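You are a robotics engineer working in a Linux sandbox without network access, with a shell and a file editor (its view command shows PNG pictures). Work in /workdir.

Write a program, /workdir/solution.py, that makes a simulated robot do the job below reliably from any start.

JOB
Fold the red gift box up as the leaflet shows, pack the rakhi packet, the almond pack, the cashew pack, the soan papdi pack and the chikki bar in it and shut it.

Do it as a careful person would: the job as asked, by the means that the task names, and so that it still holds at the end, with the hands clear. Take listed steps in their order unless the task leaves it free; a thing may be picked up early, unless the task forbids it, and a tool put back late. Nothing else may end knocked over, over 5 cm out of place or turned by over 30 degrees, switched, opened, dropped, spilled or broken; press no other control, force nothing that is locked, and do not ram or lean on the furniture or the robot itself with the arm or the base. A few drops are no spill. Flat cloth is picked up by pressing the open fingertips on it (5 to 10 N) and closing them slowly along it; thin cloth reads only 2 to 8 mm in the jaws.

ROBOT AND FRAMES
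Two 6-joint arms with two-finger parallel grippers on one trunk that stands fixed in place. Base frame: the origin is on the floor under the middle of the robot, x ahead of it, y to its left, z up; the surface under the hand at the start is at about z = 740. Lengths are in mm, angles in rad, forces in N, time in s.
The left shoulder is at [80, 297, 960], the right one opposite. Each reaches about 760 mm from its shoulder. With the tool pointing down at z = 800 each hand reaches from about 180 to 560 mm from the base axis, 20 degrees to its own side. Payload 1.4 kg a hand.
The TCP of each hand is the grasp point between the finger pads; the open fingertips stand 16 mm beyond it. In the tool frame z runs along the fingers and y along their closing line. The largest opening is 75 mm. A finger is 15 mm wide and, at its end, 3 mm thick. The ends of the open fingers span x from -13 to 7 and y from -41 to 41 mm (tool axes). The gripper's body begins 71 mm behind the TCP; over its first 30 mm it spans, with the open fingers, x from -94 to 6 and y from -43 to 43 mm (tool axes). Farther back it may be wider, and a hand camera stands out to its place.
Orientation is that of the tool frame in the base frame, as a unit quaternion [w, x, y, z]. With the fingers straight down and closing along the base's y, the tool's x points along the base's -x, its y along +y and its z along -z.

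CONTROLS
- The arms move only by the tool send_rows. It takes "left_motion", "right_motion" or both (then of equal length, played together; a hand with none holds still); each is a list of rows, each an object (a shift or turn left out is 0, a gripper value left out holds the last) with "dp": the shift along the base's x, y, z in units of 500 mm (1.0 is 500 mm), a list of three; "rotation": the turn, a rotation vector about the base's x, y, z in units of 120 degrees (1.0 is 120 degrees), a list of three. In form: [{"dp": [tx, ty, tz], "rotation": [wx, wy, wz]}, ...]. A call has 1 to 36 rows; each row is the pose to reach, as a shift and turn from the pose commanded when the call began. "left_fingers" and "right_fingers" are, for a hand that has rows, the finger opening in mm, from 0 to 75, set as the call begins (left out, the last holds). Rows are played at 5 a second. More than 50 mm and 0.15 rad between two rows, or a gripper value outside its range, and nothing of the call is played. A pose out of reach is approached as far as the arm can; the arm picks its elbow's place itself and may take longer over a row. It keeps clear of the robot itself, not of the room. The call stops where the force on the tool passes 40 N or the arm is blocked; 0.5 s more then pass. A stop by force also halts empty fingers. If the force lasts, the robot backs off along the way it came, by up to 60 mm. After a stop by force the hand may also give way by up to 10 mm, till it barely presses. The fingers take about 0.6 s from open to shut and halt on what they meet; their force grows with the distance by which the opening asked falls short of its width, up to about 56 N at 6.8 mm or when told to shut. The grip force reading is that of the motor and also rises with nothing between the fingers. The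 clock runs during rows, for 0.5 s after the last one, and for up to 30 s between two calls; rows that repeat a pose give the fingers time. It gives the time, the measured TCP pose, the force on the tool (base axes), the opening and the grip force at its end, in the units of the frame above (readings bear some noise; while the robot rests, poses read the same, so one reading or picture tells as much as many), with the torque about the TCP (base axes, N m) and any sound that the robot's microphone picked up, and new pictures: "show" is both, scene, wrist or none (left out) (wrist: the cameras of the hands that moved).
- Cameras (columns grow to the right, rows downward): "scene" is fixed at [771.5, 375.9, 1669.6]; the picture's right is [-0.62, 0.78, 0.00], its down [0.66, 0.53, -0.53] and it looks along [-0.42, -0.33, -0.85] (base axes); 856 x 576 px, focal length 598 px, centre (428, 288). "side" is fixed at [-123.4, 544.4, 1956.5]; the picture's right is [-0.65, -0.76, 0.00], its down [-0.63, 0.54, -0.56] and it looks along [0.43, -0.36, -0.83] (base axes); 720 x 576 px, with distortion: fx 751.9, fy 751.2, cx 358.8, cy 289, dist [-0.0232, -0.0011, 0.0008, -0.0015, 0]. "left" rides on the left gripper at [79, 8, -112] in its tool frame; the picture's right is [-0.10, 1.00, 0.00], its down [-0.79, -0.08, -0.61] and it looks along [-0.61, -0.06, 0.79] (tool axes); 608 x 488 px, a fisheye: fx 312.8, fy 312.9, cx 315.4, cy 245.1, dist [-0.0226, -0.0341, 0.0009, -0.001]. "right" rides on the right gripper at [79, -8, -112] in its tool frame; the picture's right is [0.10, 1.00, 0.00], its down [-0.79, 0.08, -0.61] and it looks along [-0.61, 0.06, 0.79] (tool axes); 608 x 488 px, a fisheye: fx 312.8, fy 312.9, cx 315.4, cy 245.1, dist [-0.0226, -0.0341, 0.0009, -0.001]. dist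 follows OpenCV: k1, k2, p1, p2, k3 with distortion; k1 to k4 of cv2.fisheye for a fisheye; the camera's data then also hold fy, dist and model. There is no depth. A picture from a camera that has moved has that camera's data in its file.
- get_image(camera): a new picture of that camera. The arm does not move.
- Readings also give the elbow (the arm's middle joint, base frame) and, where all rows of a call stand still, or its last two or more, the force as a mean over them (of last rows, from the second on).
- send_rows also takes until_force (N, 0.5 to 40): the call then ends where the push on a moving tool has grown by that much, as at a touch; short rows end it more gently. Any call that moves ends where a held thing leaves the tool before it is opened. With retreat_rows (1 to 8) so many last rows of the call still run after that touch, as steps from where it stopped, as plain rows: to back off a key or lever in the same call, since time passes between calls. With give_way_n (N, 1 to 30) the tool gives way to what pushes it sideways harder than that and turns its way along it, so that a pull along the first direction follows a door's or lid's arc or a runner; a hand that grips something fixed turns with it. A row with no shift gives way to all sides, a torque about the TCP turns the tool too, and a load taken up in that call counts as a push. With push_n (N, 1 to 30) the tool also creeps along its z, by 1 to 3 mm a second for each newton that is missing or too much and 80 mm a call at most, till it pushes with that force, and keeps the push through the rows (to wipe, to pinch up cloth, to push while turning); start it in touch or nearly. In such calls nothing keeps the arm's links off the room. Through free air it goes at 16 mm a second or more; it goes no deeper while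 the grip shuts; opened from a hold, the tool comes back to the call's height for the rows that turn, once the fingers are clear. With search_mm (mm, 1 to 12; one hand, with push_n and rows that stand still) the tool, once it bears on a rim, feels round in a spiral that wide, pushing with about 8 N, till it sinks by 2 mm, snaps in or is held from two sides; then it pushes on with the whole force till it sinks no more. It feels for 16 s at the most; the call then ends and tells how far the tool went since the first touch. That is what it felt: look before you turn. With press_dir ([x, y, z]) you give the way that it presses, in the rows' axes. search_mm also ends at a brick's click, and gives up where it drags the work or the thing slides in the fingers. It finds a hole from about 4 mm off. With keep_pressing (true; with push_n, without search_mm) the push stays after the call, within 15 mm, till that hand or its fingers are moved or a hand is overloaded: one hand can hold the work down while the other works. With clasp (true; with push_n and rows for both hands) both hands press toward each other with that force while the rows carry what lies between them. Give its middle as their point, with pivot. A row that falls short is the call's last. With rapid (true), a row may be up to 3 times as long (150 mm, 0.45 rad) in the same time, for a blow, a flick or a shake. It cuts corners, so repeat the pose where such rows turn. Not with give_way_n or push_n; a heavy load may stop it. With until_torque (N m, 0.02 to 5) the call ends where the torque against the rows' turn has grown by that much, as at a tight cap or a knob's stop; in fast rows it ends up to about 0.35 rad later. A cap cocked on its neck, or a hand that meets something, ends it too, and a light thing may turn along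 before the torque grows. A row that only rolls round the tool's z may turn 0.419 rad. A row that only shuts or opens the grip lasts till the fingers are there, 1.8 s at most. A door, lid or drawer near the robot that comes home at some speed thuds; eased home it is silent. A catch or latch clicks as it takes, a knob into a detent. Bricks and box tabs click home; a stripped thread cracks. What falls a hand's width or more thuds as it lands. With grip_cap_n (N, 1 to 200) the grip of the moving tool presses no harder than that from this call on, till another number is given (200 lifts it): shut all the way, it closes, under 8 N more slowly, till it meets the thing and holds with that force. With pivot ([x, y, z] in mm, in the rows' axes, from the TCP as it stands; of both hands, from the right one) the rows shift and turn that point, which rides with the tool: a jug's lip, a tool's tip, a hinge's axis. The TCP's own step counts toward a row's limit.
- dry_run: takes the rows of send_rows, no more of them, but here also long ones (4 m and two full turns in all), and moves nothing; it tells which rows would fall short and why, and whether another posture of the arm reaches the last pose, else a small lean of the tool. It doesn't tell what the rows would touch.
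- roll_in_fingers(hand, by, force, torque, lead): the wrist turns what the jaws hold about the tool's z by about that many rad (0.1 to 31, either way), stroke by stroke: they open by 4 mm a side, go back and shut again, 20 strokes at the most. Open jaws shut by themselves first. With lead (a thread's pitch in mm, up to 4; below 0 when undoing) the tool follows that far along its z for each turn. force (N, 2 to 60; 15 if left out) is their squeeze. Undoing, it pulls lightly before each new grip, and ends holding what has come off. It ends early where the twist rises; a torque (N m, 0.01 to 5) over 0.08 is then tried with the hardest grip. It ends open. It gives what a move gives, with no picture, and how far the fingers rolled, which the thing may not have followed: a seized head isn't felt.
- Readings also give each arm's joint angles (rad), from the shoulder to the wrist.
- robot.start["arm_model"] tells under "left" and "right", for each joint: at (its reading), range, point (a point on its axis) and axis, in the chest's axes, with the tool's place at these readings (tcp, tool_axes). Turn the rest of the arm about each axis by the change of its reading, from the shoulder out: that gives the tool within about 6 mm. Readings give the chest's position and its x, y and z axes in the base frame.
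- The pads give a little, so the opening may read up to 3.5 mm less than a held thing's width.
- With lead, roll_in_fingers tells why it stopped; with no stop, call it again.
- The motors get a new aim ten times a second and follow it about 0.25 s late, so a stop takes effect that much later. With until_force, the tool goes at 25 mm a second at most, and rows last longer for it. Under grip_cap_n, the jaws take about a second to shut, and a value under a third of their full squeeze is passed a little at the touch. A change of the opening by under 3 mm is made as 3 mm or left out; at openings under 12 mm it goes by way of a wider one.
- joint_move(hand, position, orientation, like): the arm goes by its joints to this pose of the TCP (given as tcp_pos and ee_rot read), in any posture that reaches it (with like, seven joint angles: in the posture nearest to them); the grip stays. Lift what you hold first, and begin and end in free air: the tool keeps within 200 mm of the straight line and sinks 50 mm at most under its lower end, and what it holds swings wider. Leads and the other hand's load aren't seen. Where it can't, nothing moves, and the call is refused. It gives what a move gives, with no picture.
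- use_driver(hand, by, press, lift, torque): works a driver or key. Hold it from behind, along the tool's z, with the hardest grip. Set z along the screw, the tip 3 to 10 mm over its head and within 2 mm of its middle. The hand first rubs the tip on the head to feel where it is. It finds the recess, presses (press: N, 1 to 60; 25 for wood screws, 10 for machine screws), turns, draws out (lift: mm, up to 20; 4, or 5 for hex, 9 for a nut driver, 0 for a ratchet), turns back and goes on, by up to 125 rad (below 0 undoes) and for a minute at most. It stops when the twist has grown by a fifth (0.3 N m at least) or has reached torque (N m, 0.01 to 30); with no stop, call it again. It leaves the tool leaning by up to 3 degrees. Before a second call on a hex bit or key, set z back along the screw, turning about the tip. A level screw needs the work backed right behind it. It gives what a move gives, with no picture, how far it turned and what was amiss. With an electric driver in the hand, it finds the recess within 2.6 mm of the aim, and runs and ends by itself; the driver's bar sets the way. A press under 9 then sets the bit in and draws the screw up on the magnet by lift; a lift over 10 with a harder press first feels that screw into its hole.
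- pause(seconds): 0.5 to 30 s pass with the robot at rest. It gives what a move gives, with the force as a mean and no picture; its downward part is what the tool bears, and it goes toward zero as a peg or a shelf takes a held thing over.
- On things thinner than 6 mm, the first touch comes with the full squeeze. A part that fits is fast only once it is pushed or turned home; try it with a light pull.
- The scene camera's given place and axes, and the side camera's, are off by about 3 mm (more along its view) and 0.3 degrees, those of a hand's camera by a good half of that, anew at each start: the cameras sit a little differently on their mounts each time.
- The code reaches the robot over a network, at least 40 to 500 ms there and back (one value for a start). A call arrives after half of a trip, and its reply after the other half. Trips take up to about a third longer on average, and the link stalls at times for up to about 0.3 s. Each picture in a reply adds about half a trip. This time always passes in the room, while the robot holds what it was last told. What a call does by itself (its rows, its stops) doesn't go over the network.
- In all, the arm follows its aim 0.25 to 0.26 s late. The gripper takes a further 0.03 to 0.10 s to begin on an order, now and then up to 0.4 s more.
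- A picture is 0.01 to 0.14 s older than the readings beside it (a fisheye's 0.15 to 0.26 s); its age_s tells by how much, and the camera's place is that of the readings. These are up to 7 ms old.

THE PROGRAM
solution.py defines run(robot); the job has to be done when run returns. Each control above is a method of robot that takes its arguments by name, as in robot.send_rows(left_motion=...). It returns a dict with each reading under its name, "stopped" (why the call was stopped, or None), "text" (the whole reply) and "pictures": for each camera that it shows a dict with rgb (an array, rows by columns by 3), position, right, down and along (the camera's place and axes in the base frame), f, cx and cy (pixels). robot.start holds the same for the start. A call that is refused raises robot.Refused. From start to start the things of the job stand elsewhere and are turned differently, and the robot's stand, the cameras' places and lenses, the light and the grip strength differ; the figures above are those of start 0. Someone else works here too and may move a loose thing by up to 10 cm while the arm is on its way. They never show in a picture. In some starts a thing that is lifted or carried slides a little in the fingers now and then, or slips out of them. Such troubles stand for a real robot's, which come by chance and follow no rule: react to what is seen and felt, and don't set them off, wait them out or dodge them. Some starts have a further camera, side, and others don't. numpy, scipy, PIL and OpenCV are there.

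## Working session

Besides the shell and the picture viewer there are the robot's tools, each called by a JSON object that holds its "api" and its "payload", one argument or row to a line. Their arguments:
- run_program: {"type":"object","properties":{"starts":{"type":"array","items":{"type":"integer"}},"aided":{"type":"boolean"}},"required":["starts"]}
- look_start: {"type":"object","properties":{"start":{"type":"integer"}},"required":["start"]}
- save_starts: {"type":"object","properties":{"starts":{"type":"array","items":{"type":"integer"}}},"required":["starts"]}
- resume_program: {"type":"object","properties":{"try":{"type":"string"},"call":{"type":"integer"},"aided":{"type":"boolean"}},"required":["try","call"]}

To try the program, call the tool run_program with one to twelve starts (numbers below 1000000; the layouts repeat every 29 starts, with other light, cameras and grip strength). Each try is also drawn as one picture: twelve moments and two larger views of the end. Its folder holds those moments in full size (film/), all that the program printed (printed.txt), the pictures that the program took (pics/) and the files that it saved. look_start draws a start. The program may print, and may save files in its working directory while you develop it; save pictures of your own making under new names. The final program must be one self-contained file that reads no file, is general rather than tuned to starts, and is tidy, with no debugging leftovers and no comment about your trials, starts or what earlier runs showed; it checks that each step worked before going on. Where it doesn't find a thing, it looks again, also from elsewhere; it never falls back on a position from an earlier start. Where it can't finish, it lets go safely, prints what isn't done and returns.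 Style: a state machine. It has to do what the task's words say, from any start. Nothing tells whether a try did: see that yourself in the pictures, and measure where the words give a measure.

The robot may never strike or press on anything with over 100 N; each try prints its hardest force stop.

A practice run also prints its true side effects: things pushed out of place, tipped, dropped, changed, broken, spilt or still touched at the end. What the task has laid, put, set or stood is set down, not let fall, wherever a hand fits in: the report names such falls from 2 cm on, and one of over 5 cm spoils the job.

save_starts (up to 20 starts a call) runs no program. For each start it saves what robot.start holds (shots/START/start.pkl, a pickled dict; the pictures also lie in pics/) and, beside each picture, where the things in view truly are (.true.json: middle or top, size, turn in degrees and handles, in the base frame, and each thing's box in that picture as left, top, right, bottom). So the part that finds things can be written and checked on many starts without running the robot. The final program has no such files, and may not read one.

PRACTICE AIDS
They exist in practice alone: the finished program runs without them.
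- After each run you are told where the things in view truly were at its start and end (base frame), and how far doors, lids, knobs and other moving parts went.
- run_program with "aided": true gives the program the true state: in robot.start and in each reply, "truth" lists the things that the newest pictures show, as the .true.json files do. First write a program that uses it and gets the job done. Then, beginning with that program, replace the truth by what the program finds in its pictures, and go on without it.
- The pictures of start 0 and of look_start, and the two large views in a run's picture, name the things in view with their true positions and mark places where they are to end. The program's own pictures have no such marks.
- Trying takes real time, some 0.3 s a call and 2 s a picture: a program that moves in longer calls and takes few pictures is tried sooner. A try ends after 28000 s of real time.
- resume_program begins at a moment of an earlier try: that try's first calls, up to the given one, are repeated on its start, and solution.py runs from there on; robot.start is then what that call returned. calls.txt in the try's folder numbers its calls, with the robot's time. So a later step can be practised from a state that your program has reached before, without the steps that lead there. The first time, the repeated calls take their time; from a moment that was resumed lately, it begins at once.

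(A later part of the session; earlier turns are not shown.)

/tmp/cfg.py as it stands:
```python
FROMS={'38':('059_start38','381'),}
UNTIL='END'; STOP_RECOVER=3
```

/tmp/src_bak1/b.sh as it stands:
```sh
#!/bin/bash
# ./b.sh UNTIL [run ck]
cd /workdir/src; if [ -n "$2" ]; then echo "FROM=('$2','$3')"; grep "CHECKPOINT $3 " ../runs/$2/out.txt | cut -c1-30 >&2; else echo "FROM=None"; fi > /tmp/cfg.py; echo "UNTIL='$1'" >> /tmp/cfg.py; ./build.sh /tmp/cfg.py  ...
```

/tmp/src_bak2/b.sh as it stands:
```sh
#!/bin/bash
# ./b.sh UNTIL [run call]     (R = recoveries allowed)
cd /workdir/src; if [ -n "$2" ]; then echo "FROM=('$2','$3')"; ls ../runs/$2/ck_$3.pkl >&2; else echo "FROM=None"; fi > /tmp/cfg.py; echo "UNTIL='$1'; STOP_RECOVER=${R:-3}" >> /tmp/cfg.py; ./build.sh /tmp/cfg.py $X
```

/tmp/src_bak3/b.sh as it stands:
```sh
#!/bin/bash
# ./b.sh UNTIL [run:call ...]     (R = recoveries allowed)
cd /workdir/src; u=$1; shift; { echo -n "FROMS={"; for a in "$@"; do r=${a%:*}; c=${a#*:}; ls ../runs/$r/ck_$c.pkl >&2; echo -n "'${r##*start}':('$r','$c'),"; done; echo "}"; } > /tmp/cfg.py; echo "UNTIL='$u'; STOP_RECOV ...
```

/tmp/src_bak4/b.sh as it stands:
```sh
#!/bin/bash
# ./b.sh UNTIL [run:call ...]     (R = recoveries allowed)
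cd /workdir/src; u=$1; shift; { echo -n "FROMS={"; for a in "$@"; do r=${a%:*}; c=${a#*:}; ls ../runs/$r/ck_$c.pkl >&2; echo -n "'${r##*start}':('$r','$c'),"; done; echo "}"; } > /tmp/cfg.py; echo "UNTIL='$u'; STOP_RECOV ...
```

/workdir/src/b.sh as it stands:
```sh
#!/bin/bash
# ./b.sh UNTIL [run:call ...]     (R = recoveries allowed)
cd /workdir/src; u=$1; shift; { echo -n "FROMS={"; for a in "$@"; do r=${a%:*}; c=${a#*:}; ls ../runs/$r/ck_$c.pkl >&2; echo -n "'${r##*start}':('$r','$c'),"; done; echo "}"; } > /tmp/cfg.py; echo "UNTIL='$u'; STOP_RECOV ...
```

{"api": "resume_program", "payload": {
  "try": "059_start38",
  "call": 381,
  "aided": true
}}

```text
start 38: the program ran to its end; ended at 899 s after 90 calls; force stops 0; side effects: none; picture: runs/060_start38/film.png
truly, at the start (base frame, mm): red gift box middle [505.0, 154.0, 741.0], turned -175.0 degrees; rakhi packet middle [477.0, 357.0, 751.0], turned -43.0 degrees; red gift box inside top [505.0, 152.0, 743.0], turned -175.0 degrees; almond pack middle [462.0, 487.0, 750.0], turned 60.0 degrees; cashew pack middle [766.0, 411.0, 750.0], turned 24.0 degrees; soan papdi pack middle [655.0, 414.0, 750.0], turned -145.0 degrees; chikki bar middle [678.0, -257.0, 748.0], turned 119.0 degrees; red gift box right back ear middle [387.0, 31.0, 741.0], turned to 0.0 degrees (shut 90.0, open 0.0); red gift box right lid wing middle [406.0, -80.0, 741.0], turned to 0.0 degrees (shut 90.0, open 0.0); red gift box right side middle [377.0, 143.0, 741.0], turned to 0.0 degrees (shut 90.0, open 0.0); red gift box right front ear middle [368.0, 255.0, 741.0], turned to -0.0 degrees (shut 90.0, open 0.0); red gift box back wall middle [514.0, 41.0, 741.0], turned to 0.0 degrees (shut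 90.0, open 0.0); red gift box lid middle [523.0, -67.0, 741.0], turned to 0.0 degrees (shut 90.0, open 0.0); red gift box inner wall middle [491.0, 326.0, 741.0], turned to 0.0 degrees (shut 90.0, open 0.0); red gift box wall top middle [493.0, 296.0, 741.0], turned to -0.0 degrees (shut 90.0, open 0.0); red gift box front wall middle [496.0, 266.0, 741.0], turned to -0.0 degrees (shut 90.0, open 0.0)
truly, at the end (base frame, mm): red gift box middle [402.0, 46.0, 741.0], turned 180.0 degrees; red gift box wall top middle [402.0, 129.0, 794.0], turned to 92.0 degrees (shut 90.0, open 0.0); red gift box front wall middle [402.0, 133.0, 768.0], turned to 89.5 degrees (shut 90.0, open 0.0); red gift box inner wall middle [402.0, 125.0, 768.0], turned to 87.2 degrees (shut 90.0, open 0.0); red gift box lid flap middle [402.0, 121.0, 773.0], turned to 87.4 degrees (shut 90.0, open 0.0); red gift box right lid wing middle [306.0, 42.0, 774.0], turned to 92.7 degrees (shut 90.0, open 0.0); red gift box right side middle [300.0, 46.0, 768.0], turned to 89.6 degrees (shut 90.0, open 0.0); red gift box right back ear middle [329.0, -38.0, 768.0], turned to 89.5 degrees (shut 90.0, open 0.0); red gift box lid middle [402.0, 39.0, 795.0], turned to 92.3 degrees (shut 90.0, open 0.0); red gift box back wall middle [402.0, -42.0, 768.0], turned to 87.6 degrees (shut 90.0, open 0.0); red gift box left lid wing middle [497.0, 42.0, 774.0], turned to 94.7 degrees (shut 90.0, open 0.0); red gift box left side middle [503.0, 46.0, 768.0], turned to 89.6 degrees (shut 90.0, open 0.0)
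truly, parts that move: red gift box right back ear turns from 90 (shut) to 0 (open) degrees: 0 at the start, -78.9 to 171.8 on the way, 89.5 at the end; red gift box right lid wing turns from 90 (shut) to 0 (open) degrees: 0 at the start, 0 to 172 on the way, 92.7 at the end; red gift box right side turns from 90 (shut) to 0 (open) degrees: 0 at the start, -0.2 to 161.7 on the way, 89.6 at the end; red gift box right front ear turns from 90 (shut) to 0 (open) degrees: -0 at the start, -78.5 to 170.8 on the way, 89.6 at the end; red gift box back wall turns from 90 (shut) to 0 (open) degrees: 0 at the start, -4.4 to 90.5 on the way, 87.6 at the end; red gift box lid turns from 90 (shut) to 0 (open) degrees: 0 at the start, -1.3 to 93.7 on the way, 92.3 at the end; red gift box inner wall turns from 90 (shut) to 0 (open) degrees: 0 at the start, -0.3 to 109 on the way, 87.2 at the end; red gift box wall top turns from 90 (shut) to 0 (open) degrees: -0 at the start, -0 to 97.5 on the way, 92 at the end
The box is folded, packed and shut.
```

View /workdir/runs/060_start38/film.png

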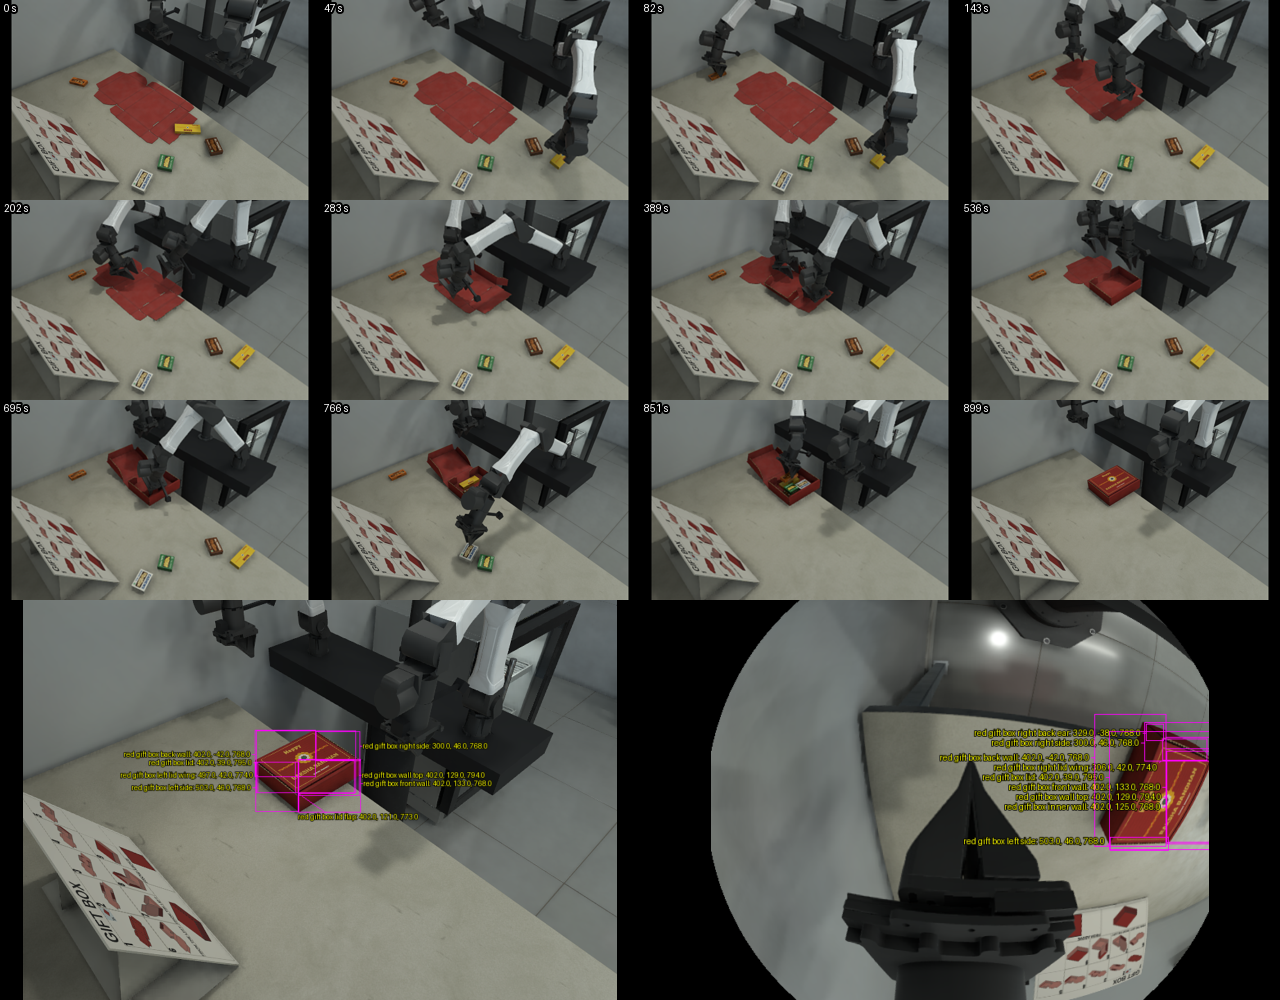

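```bash
cd /workdir/src; R=5 ./b.sh END; grep "DRAW\|drawn\|PLACED\|STOP" ../runs/060_start38/out.txt | cut -c1-170
```

```text
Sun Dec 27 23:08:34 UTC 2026
381 t=746 DRAW THE CASHEW PACK NEARER  left score -4.73 at [-348. -361.   36.] z [0.83, 0.24, -0.5] x [0.3, -1.0, -0.0] 
387   drawn [124.7  36.7   5.6] aim [122.   35.3  10. ] w 13.3 g 0.0 F [-3. -1.  4.] tr 63 0.19  [402.0, 46.0, 741.0] 180.0 err [88.7 72.3  1. ] -0 tilt 0
390 t=760 DRAW THE CASHEW PACK NEARER  left score 0.08 at [-260. -291.   36.] z [0.62, 0.0, -0.79] x [-0.8, -0.0, -0.6] 
397   drawn [-131.2   10.     6.6] aim [-126.7    8.8   10. ] w 13.8 g 0.0 F [ 3. -1.  4.] tr 48 0.14  [402.0, 46.0, 741.0] 180.0 err [111.9  35.3   0.5] 0 tilt 0
411 PLACED cashew pack [357.8  67.5 755.3] off [-1.9 -0.   2.5] seat [ 42.9 -25.   15.3] err [-3.2 -3.5  2.3] 0 tilt 0
411 t=794 DRAW THE SOAN PAPDI PACK NEARER  left score 0.80 at [-238. -367.   37.] z [0.52, 0.33, -0.79] x [-0.7, -0.4, -0.6] 
415   drawn [ 75.1 105.7   7. ] aim [ 74.2 103.1  10. ] w 14.1 g 0.1 F [-2. -2.  4.] tr 46 0.15  [402.0, 46.0, 741.0] 180.0 err [121.6  -2.7   0.2] 0 tilt 0
432 PLACED soan papdi pack [436.   65.9 776. ] off [-1.3  0.   3.2] seat [-35.3 -23.8  36. ] err [-3.  -3.1  3. ] -0 tilt 0
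448 PLACED chikki bar [393.9  -1.9 769. ] off [-2.1 -1.3  0.8] seat [ 6.4 44.4 29. ] err [-2.1 -3.9  1. ] -0 tilt 0
471 END WITHDRAW t 899.1 {'find the box': 1, 'look': 1, 'move the rakhi packet aside': 1, 'move the chikki bar aside': 2, 'slide the carton within reach': 0, 'pry up the 
```

{"api": "run_program", "payload": {
  "starts": [33,45,47,50,51,52,53,54,55,56],
  "aided": true
}}

```text
start 33: the program ran to its end; ended at 969 s after 511 calls; force stops 0; side effects: none; picture: runs/061_start33/film.png
truly, at the start (base frame, mm): red gift box middle [511.0, 121.0, 741.0], turned -166.0 degrees; rakhi packet middle [768.0, 241.0, 748.0], turned -104.0 degrees; red gift box inside top [512.0, 120.0, 743.0], turned -166.0 degrees; almond pack middle [418.0, 408.0, 750.0], turned -21.0 degrees; cashew pack middle [494.0, 289.0, 753.0], turned -11.0 degrees; soan papdi pack middle [623.0, 465.0, 750.0], turned -134.0 degrees; chikki bar middle [558.0, -393.0, 748.0], turned -139.0 degrees; red gift box right back ear middle [414.0, -18.0, 741.0], turned to 0.0 degrees (shut 90.0, open 0.0); red gift box right side middle [387.0, 91.0, 741.0], turned to -0.0 degrees (shut 90.0, open 0.0); red gift box right lid wing middle [451.0, -125.0, 741.0], turned to 0.0 degrees (shut 90.0, open 0.0); red gift box right front ear middle [360.0, 200.0, 742.0], turned to -0.0 degrees (shut 90.0, open 0.0); red gift box back wall middle [538.0, 12.0, 741.0], turned to 0.0 degrees (shut 90.0, open 0.0); red gift box lid middle [564.0, -93.0, 741.0], turned to 0.0 degrees (shut 90.0, open 0.0); red gift box front wall middle [484.0, 231.0, 741.0], turned to -0.0 degrees (shut 90.0, open 0.0); red gift box lid flap middle [589.0, -194.0, 741.0], turned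 to 0.0 degrees (shut 90.0, open 0.0); red gift box wall top middle [477.0, 260.0, 741.0], turned to 0.0 degrees (shut 90.0, open 0.0)
truly, at the end (base frame, mm): rakhi packet middle [762.0, 244.0, 748.0], turned -104.0 degrees; red gift box wall top middle [399.0, 128.0, 795.0], turned to 80.5 degrees (shut 90.0, open 0.0); red gift box front wall middle [399.0, 131.0, 768.0], turned to 89.5 degrees (shut 90.0, open 0.0); red gift box inner wall middle [399.0, 124.0, 770.0], turned to 98.6 degrees (shut 90.0, open 0.0); red gift box lid flap middle [399.0, 119.0, 771.0], turned to 87.1 degrees (shut 90.0, open 0.0); red gift box right back ear middle [329.0, -41.0, 768.0], turned to 89.5 degrees (shut 90.0, open 0.0); red gift box right side middle [299.0, 42.0, 768.0], turned to 89.6 degrees (shut 90.0, open 0.0); red gift box right lid wing middle [304.0, 39.0, 773.0], turned to 92.9 degrees (shut 90.0, open 0.0); red gift box lid middle [400.0, 37.0, 794.0], turned to 92.7 degrees (shut 90.0, open 0.0); red gift box back wall middle [402.0, -44.0, 768.0], turned to 87.6 degrees (shut 90.0, open 0.0); red gift box left side middle [502.0, 46.0, 768.0], turned to 89.6 degrees (shut 90.0, open 0.0)
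truly, parts that move: red gift box right back ear turns from 90 (shut) to 0 (open) degrees: 0 at the start, -78.8 to 171.8 on the way, 89.5 at the end; red gift box right side turns from 90 (shut) to 0 (open) degrees: -0 at the start, -0 to 161.4 on the way, 89.6 at the end; red gift box right lid wing turns from 90 (shut) to 0 (open) degrees: 0 at the start, 0 to 172 on the way, 92.9 at the end; red gift box right front ear turns from 90 (shut) to 0 (open) degrees: -0 at the start, -78.3 to 172 on the way, 89.6 at the end; red gift box back wall turns from 90 (shut) to 0 (open) degrees: 0 at the start, -4.2 to 90.5 on the way, 87.6 at the end; red gift box lid turns from 90 (shut) to 0 (open) degrees: 0 at the start, -1.8 to 93.5 on the way, 92.7 at the end; red gift box front wall turns from 90 (shut) to 0 (open) degrees: -0 at the start, -0.3 to 90.6 on the way, 89.5 at the end; red gift box lid flap turns from 90 (shut) to 0 (open) degrees: 0 at the start, 0 to 151.8 on the way, 87.1 at the end
Trouble: stopped in row 4 (left hand): the held thing left the tool; the commanded pose is now the measured one
Not done: packing the rakhi packet

start 45: the program ran to its end; ended at 1049 s after 478 calls; force stops 0; side effects: none; picture: runs/061_start45/film.png
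truly, at the start (base frame, mm): red gift box middle [359.0, 44.0, 741.0], turned 175.0 degrees; rakhi packet middle [380.0, 415.0, 748.0], turned -87.0 degrees; red gift box inside top [359.0, 42.0, 743.0], turned 175.0 degrees; almond pack middle [274.0, 304.0, 750.0], turned -147.0 degrees; cashew pack middle [496.0, 344.0, 750.0], turned 149.0 degrees; soan papdi pack middle [593.0, 172.0, 750.0], turned -5.0 degrees; chikki bar middle [275.0, -394.0, 748.0], turned 21.0 degrees; red gift box right back ear middle [221.0, -56.0, 741.0], turned to 0.0 degrees (shut 90.0, open 0.0); red gift box back wall middle [348.0, -69.0, 741.0], turned to -0.0 degrees (shut 90.0, open 0.0); red gift box right side middle [232.0, 56.0, 741.0], turned to 0.0 degrees (shut 90.0, open 0.0); red gift box inner wall middle [375.0, 216.0, 741.0], turned to -0.0 degrees (shut 90.0, open 0.0); red gift box right lid wing middle [221.0, -169.0, 741.0], turned to 0.0 degrees (shut 90.0, open 0.0); red gift box wall top middle [373.0, 187.0, 741.0], turned to -0.0 degrees (shut 90.0, open 0.0); red gift box lid middle [338.0, -176.0, 741.0], turned to 0.0 degrees (shut 90.0, open 0.0); red gift box front wall middle [370.0, 157.0, 741.0], turned to -0.0 degrees (shut 90.0, open 0.0); red gift box right front ear middle [242.0, 168.0, 741.0], turned to -0.0 degrees (shut 90.0, open 0.0)
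truly, at the end (base frame, mm): red gift box wall top middle [394.0, 131.0, 795.0], turned to 81.8 degrees (shut 90.0, open 0.0); red gift box front wall middle [393.0, 135.0, 768.0], turned to 89.5 degrees (shut 90.0, open 0.0); red gift box inner wall middle [394.0, 128.0, 769.0], turned to 97.4 degrees (shut 90.0, open 0.0); red gift box lid flap middle [394.0, 123.0, 771.0], turned to 87.0 degrees (shut 90.0, open 0.0); red gift box lid middle [398.0, 41.0, 794.0], turned to 92.8 degrees (shut 90.0, open 0.0); red gift box right side middle [296.0, 44.0, 768.0], turned to 89.6 degrees (shut 90.0, open 0.0); red gift box right lid wing middle [302.0, 40.0, 773.0], turned to 93.7 degrees (shut 90.0, open 0.0); red gift box right back ear middle [329.0, -39.0, 768.0], turned to 89.5 degrees (shut 90.0, open 0.0); red gift box back wall middle [401.0, -40.0, 768.0], turned to 87.7 degrees (shut 90.0, open 0.0); red gift box left lid wing middle [492.0, 48.0, 773.0], turned to 97.5 degrees (shut 90.0, open 0.0); red gift box left side middle [499.0, 52.0, 768.0], turned to 89.6 degrees (shut 90.0, open 0.0)
truly, parts that move: red gift box right back ear turns from 90 (shut) to 0 (open) degrees: 0 at the start, -78.8 to 170.8 on the way, 89.5 at the end; red gift box back wall turns from 90 (shut) to 0 (open) degrees: -0 at the start, -5.5 to 90.5 on the way, 87.7 at the end; red gift box right side turns from 90 (shut) to 0 (open) degrees: 0 at the start, 0 to 161.5 on the way, 89.6 at the end; red gift box inner wall turns from 90 (shut) to 0 (open) degrees: -0 at the start, -0.2 to 110.5 on the way, 97.4 at the end; red gift box right lid wing turns from 90 (shut) to 0 (open) degrees: 0 at the start, 0 to 172 on the way, 93.7 at the end; red gift box wall top turns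 from 90 (shut) to 0 (open) degrees: -0 at the start, -0 to 97.4 on the way, 81.8 at the end; red gift box lid turns from 90 (shut) to 0 (open) degrees: 0 at the start, -1.2 to 93.5 on the way, 92.8 at the end; red gift box front wall turns from 90 (shut) to 0 (open) degrees: -0 at the start, -0.3 to 90.5 on the way, 89.5 at the end
The box is folded, packed and shut.

start 47: the program ran to its end; ended at 911 s after 437 calls; force stops 1, the hardest at 40 N; side effects: none; picture: runs/061_start47/film.png
truly, at the start (base frame, mm): red gift box middle [460.0, -52.0, 741.0], turned -169.0 degrees; rakhi packet middle [398.0, 199.0, 748.0], turned -179.0 degrees; red gift box inside top [461.0, -53.0, 743.0], turned -169.0 degrees; almond pack middle [379.0, 289.0, 750.0], turned -143.0 degrees; cashew pack middle [535.0, 354.0, 750.0], turned 107.0 degrees; soan papdi pack middle [625.0, 192.0, 750.0], turned -156.0 degrees; chikki bar middle [324.0, -489.0, 748.0], turned -173.0 degrees; red gift box inner wall middle [427.0, 118.0, 741.0], turned to -0.0 degrees (shut 90.0, open 0.0); red gift box wall top middle [432.0, 89.0, 741.0], turned to -0.0 degrees (shut 90.0, open 0.0); red gift box front wall middle [438.0, 60.0, 741.0], turned to -0.0 degrees (shut 90.0, open 0.0); red gift box right front ear middle [313.0, 34.0, 741.0], turned to -0.0 degrees (shut 90.0, open 0.0); red gift box left front ear middle [564.0, 84.0, 741.0], turned to -0.0 degrees (shut 90.0, open 0.0); red gift box right side middle [335.0, -77.0, 741.0], turned to 0.0 degrees (shut 90.0, open 0.0); red gift box right lid wing middle [389.0, -295.0, 741.0], turned to 0.0 degrees (shut 90.0, open 0.0); red gift box left side middle [586.0, -27.0, 741.0], turned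 to 0.0 degrees (shut 90.0, open 0.0); red gift box lid flap middle [524.0, -370.0, 741.0], turned to 0.0 degrees (shut 90.0, open 0.0)
truly, at the end (base frame, mm): red gift box wall top middle [387.0, 130.0, 795.0], turned to 81.5 degrees (shut 90.0, open 0.0); red gift box front wall middle [386.0, 134.0, 768.0], turned to 89.5 degrees (shut 90.0, open 0.0); red gift box inner wall middle [387.0, 127.0, 769.0], turned to 97.6 degrees (shut 90.0, open 0.0); red gift box lid flap middle [387.0, 122.0, 770.0], turned to 86.8 degrees (shut 90.0, open 0.0); red gift box right back ear middle [319.0, -39.0, 768.0], turned to 89.5 degrees (shut 90.0, open 0.0); red gift box right side middle [287.0, 44.0, 768.0], turned to 89.6 degrees (shut 90.0, open 0.0); red gift box lid middle [389.0, 40.0, 794.0], turned to 93.0 degrees (shut 90.0, open 0.0); red gift box right lid wing middle [293.0, 40.0, 773.0], turned to 92.6 degrees (shut 90.0, open 0.0); red gift box back wall middle [392.0, -41.0, 768.0], turned to 87.7 degrees (shut 90.0, open 0.0); red gift box left lid wing middle [484.0, 46.0, 773.0], turned to 95.8 degrees (shut 90.0, open 0.0); red gift box left side middle [491.0, 50.0, 768.0], turned to 89.6 degrees (shut 90.0, open 0.0)
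truly, parts that move: red gift box inner wall turns from 90 (shut) to 0 (open) degrees: -0 at the start, -0.4 to 110.6 on the way, 97.6 at the end; red gift box wall top turns from 90 (shut) to 0 (open) degrees: -0 at the start, -0 to 97.5 on the way, 81.5 at the end; red gift box front wall turns from 90 (shut) to 0 (open) degrees: -0 at the start, -0.3 to 90.5 on the way, 89.5 at the end; red gift box right front ear turns from 90 (shut) to 0 (open) degrees: -0 at the start, -78.8 to 172 on the way, 89.6 at the end; red gift box left front ear turns from 90 (shut) to 0 (open) degrees: -0 at the start, -77.3 to 169.4 on the way, 89.6 at the end; red gift box right side turns from 90 (shut) to 0 (open) degrees: 0 at the start, 0 to 161.5 on the way, 89.6 at the end; red gift box right lid wing turns from 90 (shut) to 0 (open) degrees: 0 at the start, 0 to 172 on the way, 92.6 at the end; red gift box left side turns from 90 (shut) to 0 (open) degrees: 0 at the start, 0 to 160.9 on the way, 89.6 at the end
Trouble: stopped in row 4 (right hand): the force on the tool passed its limit at 40 N (the readings are from after the stop); the commanded pose is now the measured one
The box is folded, packed and shut.

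start 50: the program ran to its end; ended at 905 s after 433 calls; force stops 0; side effects: none; picture: runs/061_start50/film.png
truly, at the start (base frame, mm): red gift box middle [347.0, -49.0, 741.0], turned 173.0 degrees; rakhi packet middle [373.0, 383.0, 748.0], turned 27.0 degrees; red gift box inside top [347.0, -50.0, 743.0], turned 173.0 degrees; almond pack middle [588.0, 257.0, 750.0], turned -111.0 degrees; cashew pack middle [270.0, 233.0, 750.0], turned 106.0 degrees; soan papdi pack middle [461.0, 223.0, 750.0], turned -150.0 degrees; chikki bar middle [455.0, -449.0, 748.0], turned 18.0 degrees; red gift box right side middle [220.0, -33.0, 741.0], turned to 0.0 degrees (shut 90.0, open 0.0); red gift box right front ear middle [234.0, 78.0, 741.0], turned to -0.0 degrees (shut 90.0, open 0.0); red gift box right back ear middle [207.0, -145.0, 741.0], turned to 0.0 degrees (shut 90.0, open 0.0); red gift box front wall middle [361.0, 64.0, 741.0], turned to -0.0 degrees (shut 90.0, open 0.0); red gift box back wall middle [334.0, -161.0, 741.0], turned to -0.0 degrees (shut 90.0, open 0.0); red gift box wall top middle [364.0, 93.0, 741.0], turned to -0.0 degrees (shut 90.0, open 0.0); red gift box inner wall middle [368.0, 123.0, 741.0], turned to -0.0 degrees (shut 90.0, open 0.0); red gift box left side middle [475.0, -64.0, 741.0], turned to 0.0 degrees (shut 90.0, open 0.0); red gift box right lid wing middle [204.0, -258.0, 741.0], turned to 0.0 degrees (shut 90.0, open 0.0)
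truly, at the end (base frame, mm): red gift box middle [384.0, 52.0, 741.0], turned -178.0 degrees; red gift box wall top middle [382.0, 136.0, 795.0], turned to 80.9 degrees (shut 90.0, open 0.0); red gift box front wall middle [382.0, 139.0, 768.0], turned to 89.5 degrees (shut 90.0, open 0.0); red gift box inner wall middle [382.0, 132.0, 770.0], turned to 98.2 degrees (shut 90.0, open 0.0); red gift box lid flap middle [382.0, 128.0, 771.0], turned to 87.1 degrees (shut 90.0, open 0.0); red gift box lid middle [384.0, 45.0, 794.0], turned to 92.7 degrees (shut 90.0, open 0.0); red gift box right lid wing middle [288.0, 46.0, 773.0], turned to 92.8 degrees (shut 90.0, open 0.0); red gift box right side middle [283.0, 49.0, 768.0], turned to 89.6 degrees (shut 90.0, open 0.0); red gift box right back ear middle [315.0, -33.0, 768.0], turned to 89.5 degrees (shut 90.0, open 0.0); red gift box back wall middle [387.0, -35.0, 768.0], turned to 87.6 degrees (shut 90.0, open 0.0); red gift box left side middle [486.0, 56.0, 768.0], turned to 89.6 degrees (shut 90.0, open 0.0); gift box leaflet middle [701.0, -206.0, 873.0], turned -92.0 degrees
truly, parts that move: red gift box right side turns from 90 (shut) to 0 (open) degrees: 0 at the start, 0 to 161.6 on the way, 89.6 at the end; red gift box right front ear turns from 90 (shut) to 0 (open) degrees: -0 at the start, -78.9 to 172 on the way, 89.6 at the end; red gift box right back ear turns from 90 (shut) to 0 (open) degrees: 0 at the start, -77.2 to 168.7 on the way, 89.5 at the end; red gift box front wall turns from 90 (shut) to 0 (open) degrees: -0 at the start, -0.3 to 90.5 on the way, 89.5 at the end; red gift box back wall turns from 90 (shut) to 0 (open) degrees: -0 at the start, -4.9 to 90.5 on the way, 87.6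 at the end; red gift box wall top turns from 90 (shut) to 0 (open) degrees: -0 at the start, -0 to 97.1 on the way, 80.9 at the end; red gift box inner wall turns from 90 (shut) to 0 (open) degrees: -0 at the start, -0 to 107.1 on the way, 98.2 at the end; red gift box left side turns from 90 (shut) to 0 (open) degrees: 0 at the start, 0 to 160.7 on the way, 89.6 at the end
The box is folded, packed and shut.

start 51: the program ran to its end; ended at 935 s after 442 calls; force stops 0; side effects: none; picture: runs/061_start51/film.png
truly, at the start (base frame, mm): red gift box middle [378.0, 106.0, 741.0], turned -165.0 degrees; rakhi packet middle [441.0, 490.0, 748.0], turned 19.0 degrees; red gift box inside top [378.0, 104.0, 743.0], turned -165.0 degrees; almond pack middle [252.0, 369.0, 750.0], turned -133.0 degrees; cashew pack middle [385.0, 390.0, 750.0], turned -83.0 degrees; soan papdi pack middle [562.0, 386.0, 750.0], turned -124.0 degrees; chikki bar middle [537.0, -324.0, 748.0], turned 92.0 degrees; red gift box inner wall middle [333.0, 272.0, 741.0], turned to -0.0 degrees (shut 90.0, open 0.0); red gift box wall top middle [341.0, 244.0, 741.0], turned to -0.0 degrees (shut 90.0, open 0.0); red gift box front wall middle [348.0, 215.0, 741.0], turned to -0.0 degrees (shut 90.0, open 0.0); red gift box right front ear middle [225.0, 181.0, 741.0], turned to -0.0 degrees (shut 90.0, open 0.0); red gift box lid flap middle [462.0, -208.0, 741.0], turned to 0.0 degrees (shut 90.0, open 0.0); red gift box right lid wing middle [323.0, -142.0, 741.0], turned to 0.0 degrees (shut 90.0, open 0.0); red gift box left front ear middle [472.0, 248.0, 741.0], turned to -0.0 degrees (shut 90.0, open 0.0); red gift box right side middle [254.0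, 72.0, 741.0], turned to 0.0 degrees (shut 90.0, open 0.0); red gift box lid middle [435.0, -108.0, 741.0], turned to 0.0 degrees (shut 90.0, open 0.0)
truly, at the end (base frame, mm): red gift box wall top middle [385.0, 134.0, 795.0], turned to 81.7 degrees (shut 90.0, open 0.0); red gift box front wall middle [385.0, 137.0, 768.0], turned to 89.5 degrees (shut 90.0, open 0.0); red gift box inner wall middle [385.0, 130.0, 769.0], turned to 97.5 degrees (shut 90.0, open 0.0); red gift box lid flap middle [385.0, 126.0, 768.0], turned to 86.2 degrees (shut 90.0, open 0.0); red gift box right side middle [285.0, 48.0, 768.0], turned to 89.7 degrees (shut 90.0, open 0.0); red gift box lid middle [387.0, 43.0, 793.0], turned to 93.6 degrees (shut 90.0, open 0.0); red gift box right lid wing middle [291.0, 44.0, 772.0], turned to 93.7 degrees (shut 90.0, open 0.0); red gift box right back ear middle [316.0, -35.0, 768.0], turned to 89.5 degrees (shut 90.0, open 0.0); red gift box back wall middle [389.0, -37.0, 768.0], turned to 87.7 degrees (shut 90.0, open 0.0); red gift box left lid wing middle [482.0, 49.0, 772.0], turned to 95.5 degrees (shut 90.0, open 0.0); red gift box left side middle [488.0, 53.0, 768.0], turned to 89.7 degrees (shut 90.0, open 0.0)
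truly, parts that move: red gift box inner wall turns from 90 (shut) to 0 (open) degrees: -0 at the start, -0.2 to 109.5 on the way, 97.5 at the end; red gift box wall top turns from 90 (shut) to 0 (open) degrees: -0 at the start, -0 to 97.4 on the way, 81.7 at the end; red gift box front wall turns from 90 (shut) to 0 (open) degrees: -0 at the start, -0.3 to 90.5 on the way, 89.5 at the end; red gift box right front ear turns from 90 (shut) to 0 (open) degrees: -0 at the start, -78.8 to 172 on the way, 89.6 at the end; red gift box lid flap turns from 90 (shut) to 0 (open) degrees: 0 at the start, 0 to 153.9 on the way, 86.2 at the end; red gift box right lid wing turns from 90 (shut) to 0 (open) degrees: 0 at the start, 0 to 172 on the way, 93.7 at the end; red gift box left front ear turns from 90 (shut) to 0 (open) degrees: -0 at the start, -75.4 to 169.1 on the way, 89.6 at the end; red gift box right side turns from 90 (shut) to 0 (open) degrees: 0 at the start, 0 to 161.6 on the way, 89.7 at the end
Trouble: the chikki bar is not where it was
The box is folded, packed and shut.

start 52: the program ran to its end; ended at 1118 s after 521 calls; force stops 1, the hardest at 40 N; side effects: none; picture: runs/061_start52/film.png
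truly, at the start (base frame, mm): red gift box middle [495.0, 79.0, 742.0], turned 180.0 degrees; rakhi packet middle [351.0, 308.0, 748.0], turned -65.0 degrees; red gift box inside top [495.0, 78.0, 743.0], turned 180.0 degrees; almond pack middle [399.0, 468.0, 750.0], turned -134.0 degrees; cashew pack middle [568.0, 378.0, 750.0], turned -59.0 degrees; soan papdi pack middle [674.0, 281.0, 750.0], turned 59.0 degrees; chikki bar middle [410.0, -372.0, 748.0], turned 13.0 degrees; red gift box right back ear middle [366.0, -32.0, 742.0], turned to -0.0 degrees (shut 90.0, open 0.0); red gift box right side middle [367.0, 80.0, 742.0], turned to -0.0 degrees (shut 90.0, open 0.0); red gift box right lid wing middle [376.0, -144.0, 742.0], turned to 0.0 degrees (shut 90.0, open 0.0); red gift box right front ear middle [368.0, 193.0, 742.0], turned to -0.0 degrees (shut 90.0, open 0.0); red gift box back wall middle [494.0, -34.0, 742.0], turned to -0.1 degrees (shut 90.0, open 0.0); red gift box lid middle [493.0, -142.0, 741.0], turned to 0.1 degrees (shut 90.0, open 0.0); red gift box front wall middle [496.0, 193.0, 742.0], turned to -0.0 degrees (shut 90.0, open 0.0); red gift box wall top middle [496.0, 223.0, 742.0], turned to -0.0 degrees (shut 90.0, open 0.0); red gift box lid flap middle [493.0, -245.0, 742.0], turned to -0.0 degrees (shut 90.0, open 0.0)
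truly, at the end (base frame, mm): red gift box wall top middle [386.0, 140.0, 795.0], turned to 82.8 degrees (shut 90.0, open 0.0); red gift box front wall middle [386.0, 144.0, 768.0], turned to 89.5 degrees (shut 90.0, open 0.0); red gift box inner wall middle [386.0, 136.0, 769.0], turned to 96.4 degrees (shut 90.0, open 0.0); red gift box lid flap middle [386.0, 132.0, 769.0], turned to 86.3 degrees (shut 90.0, open 0.0); red gift box lid middle [392.0, 50.0, 793.0], turned to 93.5 degrees (shut 90.0, open 0.0); red gift box right side middle [290.0, 51.0, 768.0], turned to 89.7 degrees (shut 90.0, open 0.0); red gift box right lid wing middle [296.0, 47.0, 772.0], turned to 93.8 degrees (shut 90.0, open 0.0); red gift box right back ear middle [324.0, -31.0, 768.0], turned to 89.5 degrees (shut 90.0, open 0.0); red gift box back wall middle [397.0, -31.0, 768.0], turned to 87.7 degrees (shut 90.0, open 0.0); red gift box left lid wing middle [486.0, 59.0, 772.0], turned to 95.8 degrees (shut 90.0, open 0.0); red gift box left side middle [493.0, 63.0, 768.0], turned to 89.7 degrees (shut 90.0, open 0.0)
truly, parts that move: red gift box right back ear turns from 90 (shut) to 0 (open) degrees: -0 at the start, -77.2 to 172 on the way, 89.5 at the end; red gift box right side turns from 90 (shut) to 0 (open) degrees: -0 at the start, -0.1 to 161.5 on the way, 89.7 at the end; red gift box right lid wing turns from 90 (shut) to 0 (open) degrees: 0 at the start, 0 to 172 on the way, 93.8 at the end; red gift box right front ear turns from 90 (shut) to 0 (open) degrees: -0 at the start, -78.9 to 166.9 on the way, 89.6 at the end; red gift box back wall turns from 90 (shut) to 0 (open) degrees: -0.1 at the start, -5.2 to 90.5 on the way, 87.7 at the end; red gift box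 lid turns from 90 (shut) to 0 (open) degrees: 0.1 at the start, -1.7 to 94.1 on the way, 93.5 at the end; red gift box front wall turns from 90 (shut) to 0 (open) degrees: -0 at the start, -0.2 to 90.5 on the way, 89.5 at the end; red gift box wall top turns from 90 (shut) to 0 (open) degrees: -0 at the start, -0 to 97.9 on the way, 82.8 at the end
Trouble: stopped in row 12 (left hand): the force on the tool passed its limit at 40 N (the readings are from after the stop); the commanded pose is now the measured one
The box is folded, packed and shut.

start 53: the program ran to its end; ended at 842 s after 410 calls; force stops 0; side effects: none; picture: runs/061_start53/film.png
truly, at the start (base frame, mm): red gift box middle [433.0, 74.0, 741.0], turned 158.0 degrees; rakhi packet middle [306.0, 361.0, 748.0], turned -164.0 degrees; red gift box inside top [432.0, 72.0, 743.0], turned 158.0 degrees; almond pack middle [264.0, 252.0, 750.0], turned 179.0 degrees; cashew pack middle [446.0, 347.0, 750.0], turned 102.0 degrees; soan papdi pack middle [566.0, 356.0, 750.0], turned -72.0 degrees; chikki bar middle [476.0, -314.0, 748.0], turned -109.0 degrees; red gift box right back ear middle [272.0, 17.0, 741.0], turned to 0.0 degrees (shut 90.0, open 0.0); red gift box right lid wing middle [240.0, -91.0, 741.0], turned to 0.0 degrees (shut 90.0, open 0.0); red gift box back wall middle [391.0, -31.0, 741.0], turned to -0.0 degrees (shut 90.0, open 0.0); red gift box lid middle [351.0, -132.0, 741.0], turned to 0.0 degrees (shut 90.0, open 0.0); red gift box right side middle [314.0, 121.0, 741.0], turned to 0.0 degrees (shut 90.0, open 0.0); red gift box lid flap middle [313.0, -228.0, 741.0], turned to 0.0 degrees (shut 90.0, open 0.0); red gift box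 right front ear middle [356.0, 226.0, 741.0], turned to -0.0 degrees (shut 90.0, open 0.0); red gift box left lid wing middle [459.0, -178.0, 741.0], turned to 0.0 degrees (shut 90.0, open 0.0); red gift box left back ear middle [510.0, -78.0, 741.0], turned to 0.0 degrees (shut 90.0, open 0.0)
truly, at the end (base frame, mm): red gift box wall top middle [387.0, 129.0, 795.0], turned to 81.8 degrees (shut 90.0, open 0.0); red gift box front wall middle [387.0, 132.0, 768.0], turned to 89.5 degrees (shut 90.0, open 0.0); red gift box inner wall middle [387.0, 125.0, 769.0], turned to 97.4 degrees (shut 90.0, open 0.0); red gift box lid flap middle [387.0, 121.0, 770.0], turned to 86.6 degrees (shut 90.0, open 0.0); red gift box right side middle [287.0, 44.0, 768.0], turned to 89.6 degrees (shut 90.0, open 0.0); red gift box right lid wing middle [293.0, 40.0, 773.0], turned to 92.9 degrees (shut 90.0, open 0.0); red gift box lid middle [389.0, 38.0, 793.0], turned to 93.2 degrees (shut 90.0, open 0.0); red gift box right back ear middle [318.0, -39.0, 768.0], turned to 89.5 degrees (shut 90.0, open 0.0); red gift box back wall middle [390.0, -42.0, 768.0], turned to 87.7 degrees (shut 90.0, open 0.0); red gift box left lid wing middle [484.0, 43.0, 773.0], turned to 95.6 degrees (shut 90.0, open 0.0); red gift box left side middle [490.0, 47.0, 768.0], turned to 89.6 degrees (shut 90.0, open 0.0)
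truly, parts that move: red gift box right back ear turns from 90 (shut) to 0 (open) degrees: 0 at the start, -76.1 to 171.2 on the way, 89.5 at the end; red gift box right lid wing turns from 90 (shut) to 0 (open) degrees: 0 at the start, 0 to 172 on the way, 92.9 at the end; red gift box back wall turns from 90 (shut) to 0 (open) degrees: -0 at the start, -3 to 90.5 on the way, 87.7 at the end; red gift box lid turns from 90 (shut) to 0 (open) degrees: 0 at the start, -1.2 to 93.6 on the way, 93.2 at the end; red gift box right side turns from 90 (shut) to 0 (open) degrees: 0 at the start, 0 to 161.5 on the way, 89.6 at the end; red gift box lid flap turns from 90 (shut) to 0 (open) degrees: 0 at the start, 0 to 152.5 on the way, 86.6 at the end; red gift box right front ear turns from 90 (shut) to 0 (open) degrees: -0 at the start, -78.8 to 172 on the way, 89.6 at the end; red gift box left lid wing turns from 90 (shut) to 0 (open) degrees: 0 at the start, 0 to 172 on the way, 95.6 at the end
The box is folded, packed and shut.

start 54: the program ran to its end; ended at 1053 s after 516 calls; force stops 0; side effects: none; picture: runs/061_start54/film.png
truly, at the start (base frame, mm): red gift box middle [495.0, -93.0, 741.0], turned 166.0 degrees; rakhi packet middle [459.0, 185.0, 748.0], turned 9.0 degrees; red gift box inside top [495.0, -94.0, 743.0], turned 166.0 degrees; almond pack middle [574.0, 237.0, 750.0], turned -61.0 degrees; cashew pack middle [666.0, 167.0, 750.0], turned -101.0 degrees; soan papdi pack middle [329.0, 216.0, 750.0], turned -28.0 degrees; chikki bar middle [426.0, -522.0, 748.0], turned 150.0 degrees; red gift box right front ear middle [397.0, 47.0, 741.0], turned to -0.0 degrees (shut 90.0, open 0.0); red gift box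 lid flap middle [418.0, -408.0, 741.0], turned to 0.0 degrees (shut 90.0, open 0.0); red gift box inner wall middle [536.0, 75.0, 741.0], turned to -0.0 degrees (shut 90.0, open 0.0); red gift box right lid wing middle [327.0, -283.0, 741.0], turned to 0.0 degrees (shut 90.0, open 0.0); red gift box wall top middle [529.0, 46.0, 741.0], turned to -0.0 degrees (shut 90.0, open 0.0); red gift box front wall middle [522.0, 17.0, 741.0], turned to -0.0 degrees (shut 90.0, open 0.0); red gift box right side middle [371.0, -62.0, 741.0], turned to 0.0 degrees (shut 90.0, open 0.0); red gift box lid middle [442.0, -308.0, 741.0], turned to 0.0 degrees (shut 90.0, open 0.0); red gift box right back ear middle [344.0, -172.0, 741.0], turned to 0.0 degrees (shut 90.0, open 0.0)
truly, at the end (base frame, mm): red gift box middle [385.0, 45.0, 741.0], turned -178.0 degrees; rakhi packet middle [383.0, 6.0, 751.0], turned 2.0 degrees; red gift box inside top [385.0, 44.0, 743.0], turned -178.0 degrees; almond pack middle [425.0, 76.0, 753.0], turned 2.0 degrees; cashew pack middle [342.0, 71.0, 753.0], turned 2.0 degrees; soan papdi pack middle [423.0, 72.0, 773.0], turned -88.0 degrees; chikki bar middle [382.0, 3.0, 768.0], turned -177.0 degrees; red gift box wall top middle [382.0, 129.0, 795.0], turned to 80.5 degrees (shut 90.0, open 0.0); red gift box front wall middle [382.0, 132.0, 768.0], turned to 89.5 degrees (shut 90.0, open 0.0); red gift box inner wall middle [382.0, 125.0, 770.0], turned to 98.6 degrees (shut 90.0, open 0.0); red gift box lid middle [389.0, -59.0, 862.0], turned to 50.8 degrees (shut 90.0, open 0.0); red gift box right lid wing middle [292.0, -42.0, 862.0], turned to 93.7 degrees (shut 90.0, open 0.0); red gift box lid flap middle [388.0, -26.0,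 956.0], turned to 40.4 degrees (shut 90.0, open 0.0); red gift box back wall middle [389.0, -58.0, 762.0], turned to 50.3 degrees (shut 90.0, open 0.0); red gift box right back ear middle [316.0, -41.0, 768.0], turned to 89.0 degrees (shut 90.0, open 0.0); red gift box right side middle [283.0, 42.0, 768.0], turned to 89.5 degrees (shut 90.0, open 0.0)
truly, parts that move: red gift box right front ear turns from 90 (shut) to 0 (open) degrees: -0 at the start, -78.9 to 169.1 on the way, 89.6 at the end; red gift box lid flap turns from 90 (shut) to 0 (open) degrees: 0 at the start, 0 to 153.1 on the way, 40.4 at the end; red gift box inner wall turns from 90 (shut) to 0 (open) degrees: -0 at the start, -0.1 to 107.1 on the way, 98.6 at the end; red gift box right lid wing turns from 90 (shut) to 0 (open) degrees: 0 at the start, 0 to 172 on the way, 93.7 at the end; red gift box wall top turns from 90 (shut) to 0 (open) degrees: -0 at the start, -0 to 97.3 on the way, 80.5 at the end; red gift box front wall turns from 90 (shut) to 0 (open) degrees: -0 at the start, -0.4 to 90.5 on the way, 89.5 at the end; red gift box right side turns from 90 (shut) to 0 (open) degrees: 0 at the start, 0 to 161.6 on the way, 89.5 at the end; red gift box lid turns from 90 (shut) to 0 (open) degrees: 0 at the start, -1.2 to 88 on the way, 50.8 at the end
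Trouble: the carton does not lie as expected
Trouble: the carton does not lie as expected
Trouble: the carton does not lie as expected
Giving up: could not shut the lid
Not done: shutting the lid

start 55: the program ran to its end; ended at 995 s after 459 calls; force stops 0; side effects: none; picture: runs/061_start55/film.png
truly, at the start (base frame, mm): red gift box middle [345.0, 7.0, 741.0], turned -169.0 degrees; rakhi packet middle [526.0, 368.0, 748.0], turned -16.0 degrees; red gift box inside top [345.0, 5.0, 743.0], turned -169.0 degrees; almond pack middle [264.0, 294.0, 750.0], turned 148.0 degrees; cashew pack middle [304.0, 451.0, 750.0], turned 177.0 degrees; soan papdi pack middle [548.0, 259.0, 750.0], turned -24.0 degrees; chikki bar middle [422.0, -420.0, 748.0], turned -165.0 degrees; red gift box lid flap middle [407.0, -312.0, 741.0], turned to 0.0 degrees (shut 90.0, open 0.0); red gift box right lid wing middle [272.0, -236.0, 741.0], turned to 0.0 degrees (shut 90.0, open 0.0); red gift box lid middle [387.0, -210.0, 741.0], turned to 0.0 degrees (shut 90.0, open 0.0); red gift box right back ear middle [241.0, -128.0, 741.0], turned to 0.0 degrees (shut 90.0, open 0.0); red gift box left lid wing middle [503.0, -191.0, 741.0], turned to 0.0 degrees (shut 90.0, open 0.0); red gift box back wall middle [367.0, -104.0, 741.0], turned to -0.0 degrees (shut 90.0, open 0.0); red gift box left back ear middle [492.0, -79.0, 741.0], turned to 0.0 degrees (shut 90.0, open 0.0); red gift box right side middle [219.0, -17.0, 741.0], turned to 0.0 degrees (shut 90.0, open 0.0)
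truly, at the end (base frame, mm): red gift box wall top middle [384.0, 140.0, 794.0], turned to 93.5 degrees (shut 90.0, open 0.0); red gift box front wall middle [384.0, 144.0, 768.0], turned to 89.5 degrees (shut 90.0, open 0.0); red gift box inner wall middle [384.0, 137.0, 768.0], turned to 85.8 degrees (shut 90.0, open 0.0); red gift box lid flap middle [385.0, 132.0, 769.0], turned to 86.3 degrees (shut 90.0, open 0.0); red gift box lid middle [389.0, 50.0, 793.0], turned to 93.5 degrees (shut 90.0, open 0.0); red gift box right side middle [288.0, 51.0, 768.0], turned to 91.4 degrees (shut 90.0, open 0.0); red gift box right lid wing middle [294.0, 47.0, 772.0], turned to 93.7 degrees (shut 90.0, open 0.0); red gift box back wall middle [394.0, -30.0, 768.0], turned to 87.7 degrees (shut 90.0, open 0.0); red gift box left lid wing middle [484.0, 58.0, 772.0], turned to 95.5 degrees (shut 90.0, open 0.0); red gift box left side middle [490.0, 63.0, 768.0], turned to 91.4 degrees (shut 90.0, open 0.0)
truly, parts that move: red gift box lid flap turns from 90 (shut) to 0 (open) degrees: 0 at the start, 0 to 151 on the way, 86.3 at the end; red gift box right lid wing turns from 90 (shut) to 0 (open) degrees: 0 at the start, 0 to 172 on the way, 93.7 at the end; red gift box lid turns from 90 (shut) to 0 (open) degrees: 0 at the start, -1.3 to 94.4 on the way, 93.5 at the end; red gift box right back ear turns from 90 (shut) to 0 (open) degrees: 0 at the start, -78.8 to 172 on the way, 89.5 at the end; red gift box left lid wing turns from 90 (shut) to 0 (open) degrees: 0 at the start, 0 to 172 on the way, 95.5 at the end; red gift box back wall turns from 90 (shut) to 0 (open) degrees: -0 at the start, -4 to 90.5 on the way, 87.7 at the end; red gift box left back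 ear turns from 90 (shut) to 0 (open) degrees: 0 at the start, -78 to 168.1 on the way, 87.1 at the end; red gift box right side turns from 90 (shut) to 0 (open) degrees: 0 at the start, 0 to 161.7 on the way, 91.4 at the end
The box is folded, packed and shut.

start 56: the program ran to its end; ended at 952 s after 434 calls; force stops 0; side effects: none; picture: runs/061_start56/film.png
truly, at the start (base frame, mm): red gift box middle [435.0, 98.0, 742.0], turned -173.0 degrees; rakhi packet middle [480.0, 473.0, 748.0], turned -150.0 degrees; red gift box inside top [435.0, 97.0, 743.0], turned -173.0 degrees; almond pack middle [461.0, 369.0, 750.0], turned 174.0 degrees; cashew pack middle [319.0, 450.0, 750.0], turned 122.0 degrees; soan papdi pack middle [635.0, 433.0, 750.0], turned 66.0 degrees; chikki bar middle [432.0, -311.0, 748.0], turned -4.0 degrees; red gift box right back ear middle [322.0, -29.0, 742.0], turned to -0.0 degrees (shut 90.0, open 0.0); red gift box right side middle [308.0, 82.0, 742.0], turned to -0.0 degrees (shut 90.0, open 0.0); red gift box right lid wing middle [346.0, -139.0, 742.0], turned to 0.0 degrees (shut 90.0, open 0.0); red gift box back wall middle [449.0, -14.0, 742.0], turned to -0.1 degrees (shut 90.0, open 0.0); red gift box right front ear middle [294.0, 194.0, 742.0], turned to -0.0 degrees (shut 90.0, open 0.0); red gift box lid middle [462.0, -121.0, 741.0], turned to 0.1 degrees (shut 90.0, open 0.0); red gift box inner wall middle [413.0, 270.0, 742.0], turned to 0.0 degrees (shut 90.0, open 0.0); red gift box wall top middle [417.0, 240.0, 742.0], turned to -0.0 degrees (shut 90.0, open 0.0); red gift box front wall middle [421.0, 211.0, 742.0], turned to -0.0 degrees (shut 90.0, open 0.0)
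truly, at the end (base frame, mm): red gift box middle [387.0, 47.0, 741.0], turned -178.0 degrees; red gift box wall top middle [384.0, 130.0, 794.0], turned to 91.5 degrees (shut 90.0, open 0.0); red gift box front wall middle [384.0, 133.0, 768.0], turned to 89.5 degrees (shut 90.0, open 0.0); red gift box inner wall middle [384.0, 126.0, 768.0], turned to 87.8 degrees (shut 90.0, open 0.0); red gift box lid flap middle [384.0, 122.0, 766.0], turned to 85.5 degrees (shut 90.0, open 0.0); red gift box lid middle [388.0, 40.0, 791.0], turned to 94.3 degrees (shut 90.0, open 0.0); red gift box right side middle [286.0, 43.0, 768.0], turned to 89.7 degrees (shut 90.0, open 0.0); red gift box right lid wing middle [292.0, 38.0, 771.0], turned to 93.0 degrees (shut 90.0, open 0.0); red gift box back wall middle [391.0, -41.0, 768.0], turned to 87.8 degrees (shut 90.0, open 0.0); red gift box left side middle [489.0, 51.0, 768.0], turned to 89.7 degrees (shut 90.0, open 0.0)
truly, parts that move: red gift box right back ear turns from 90 (shut) to 0 (open) degrees: -0 at the start, -76 to 169.4 on the way, 89.5 at the end; red gift box right side turns from 90 (shut) to 0 (open) degrees: -0 at the start, -0 to 161.3 on the way, 89.7 at the end; red gift box right lid wing turns from 90 (shut) to 0 (open) degrees: 0 at the start, 0 to 172 on the way, 93 at the end; red gift box back wall turns from 90 (shut) to 0 (open) degrees: -0.1 at the start, -5.2 to 90.5 on the way, 87.8 at the end; red gift box right front ear turns from 90 (shut) to 0 (open) degrees: -0 at the start, -78.9 to 172 on the way, 89.6 at the end; red gift box lid turns from 90 (shut) to 0 (open) degrees: 0.1 at the start, -1.2 to 94.6 on the way, 94.3 at the end; red gift box inner wall turns from 90 (shut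) to 0 (open) degrees: 0 at the start, -0.1 to 109.3 on the way, 87.8 at the end; red gift box wall top turns from 90 (shut) to 0 (open) degrees: -0 at the start, -0 to 97.9 on the way, 91.5 at the end
The box is folded, packed and shut.
```

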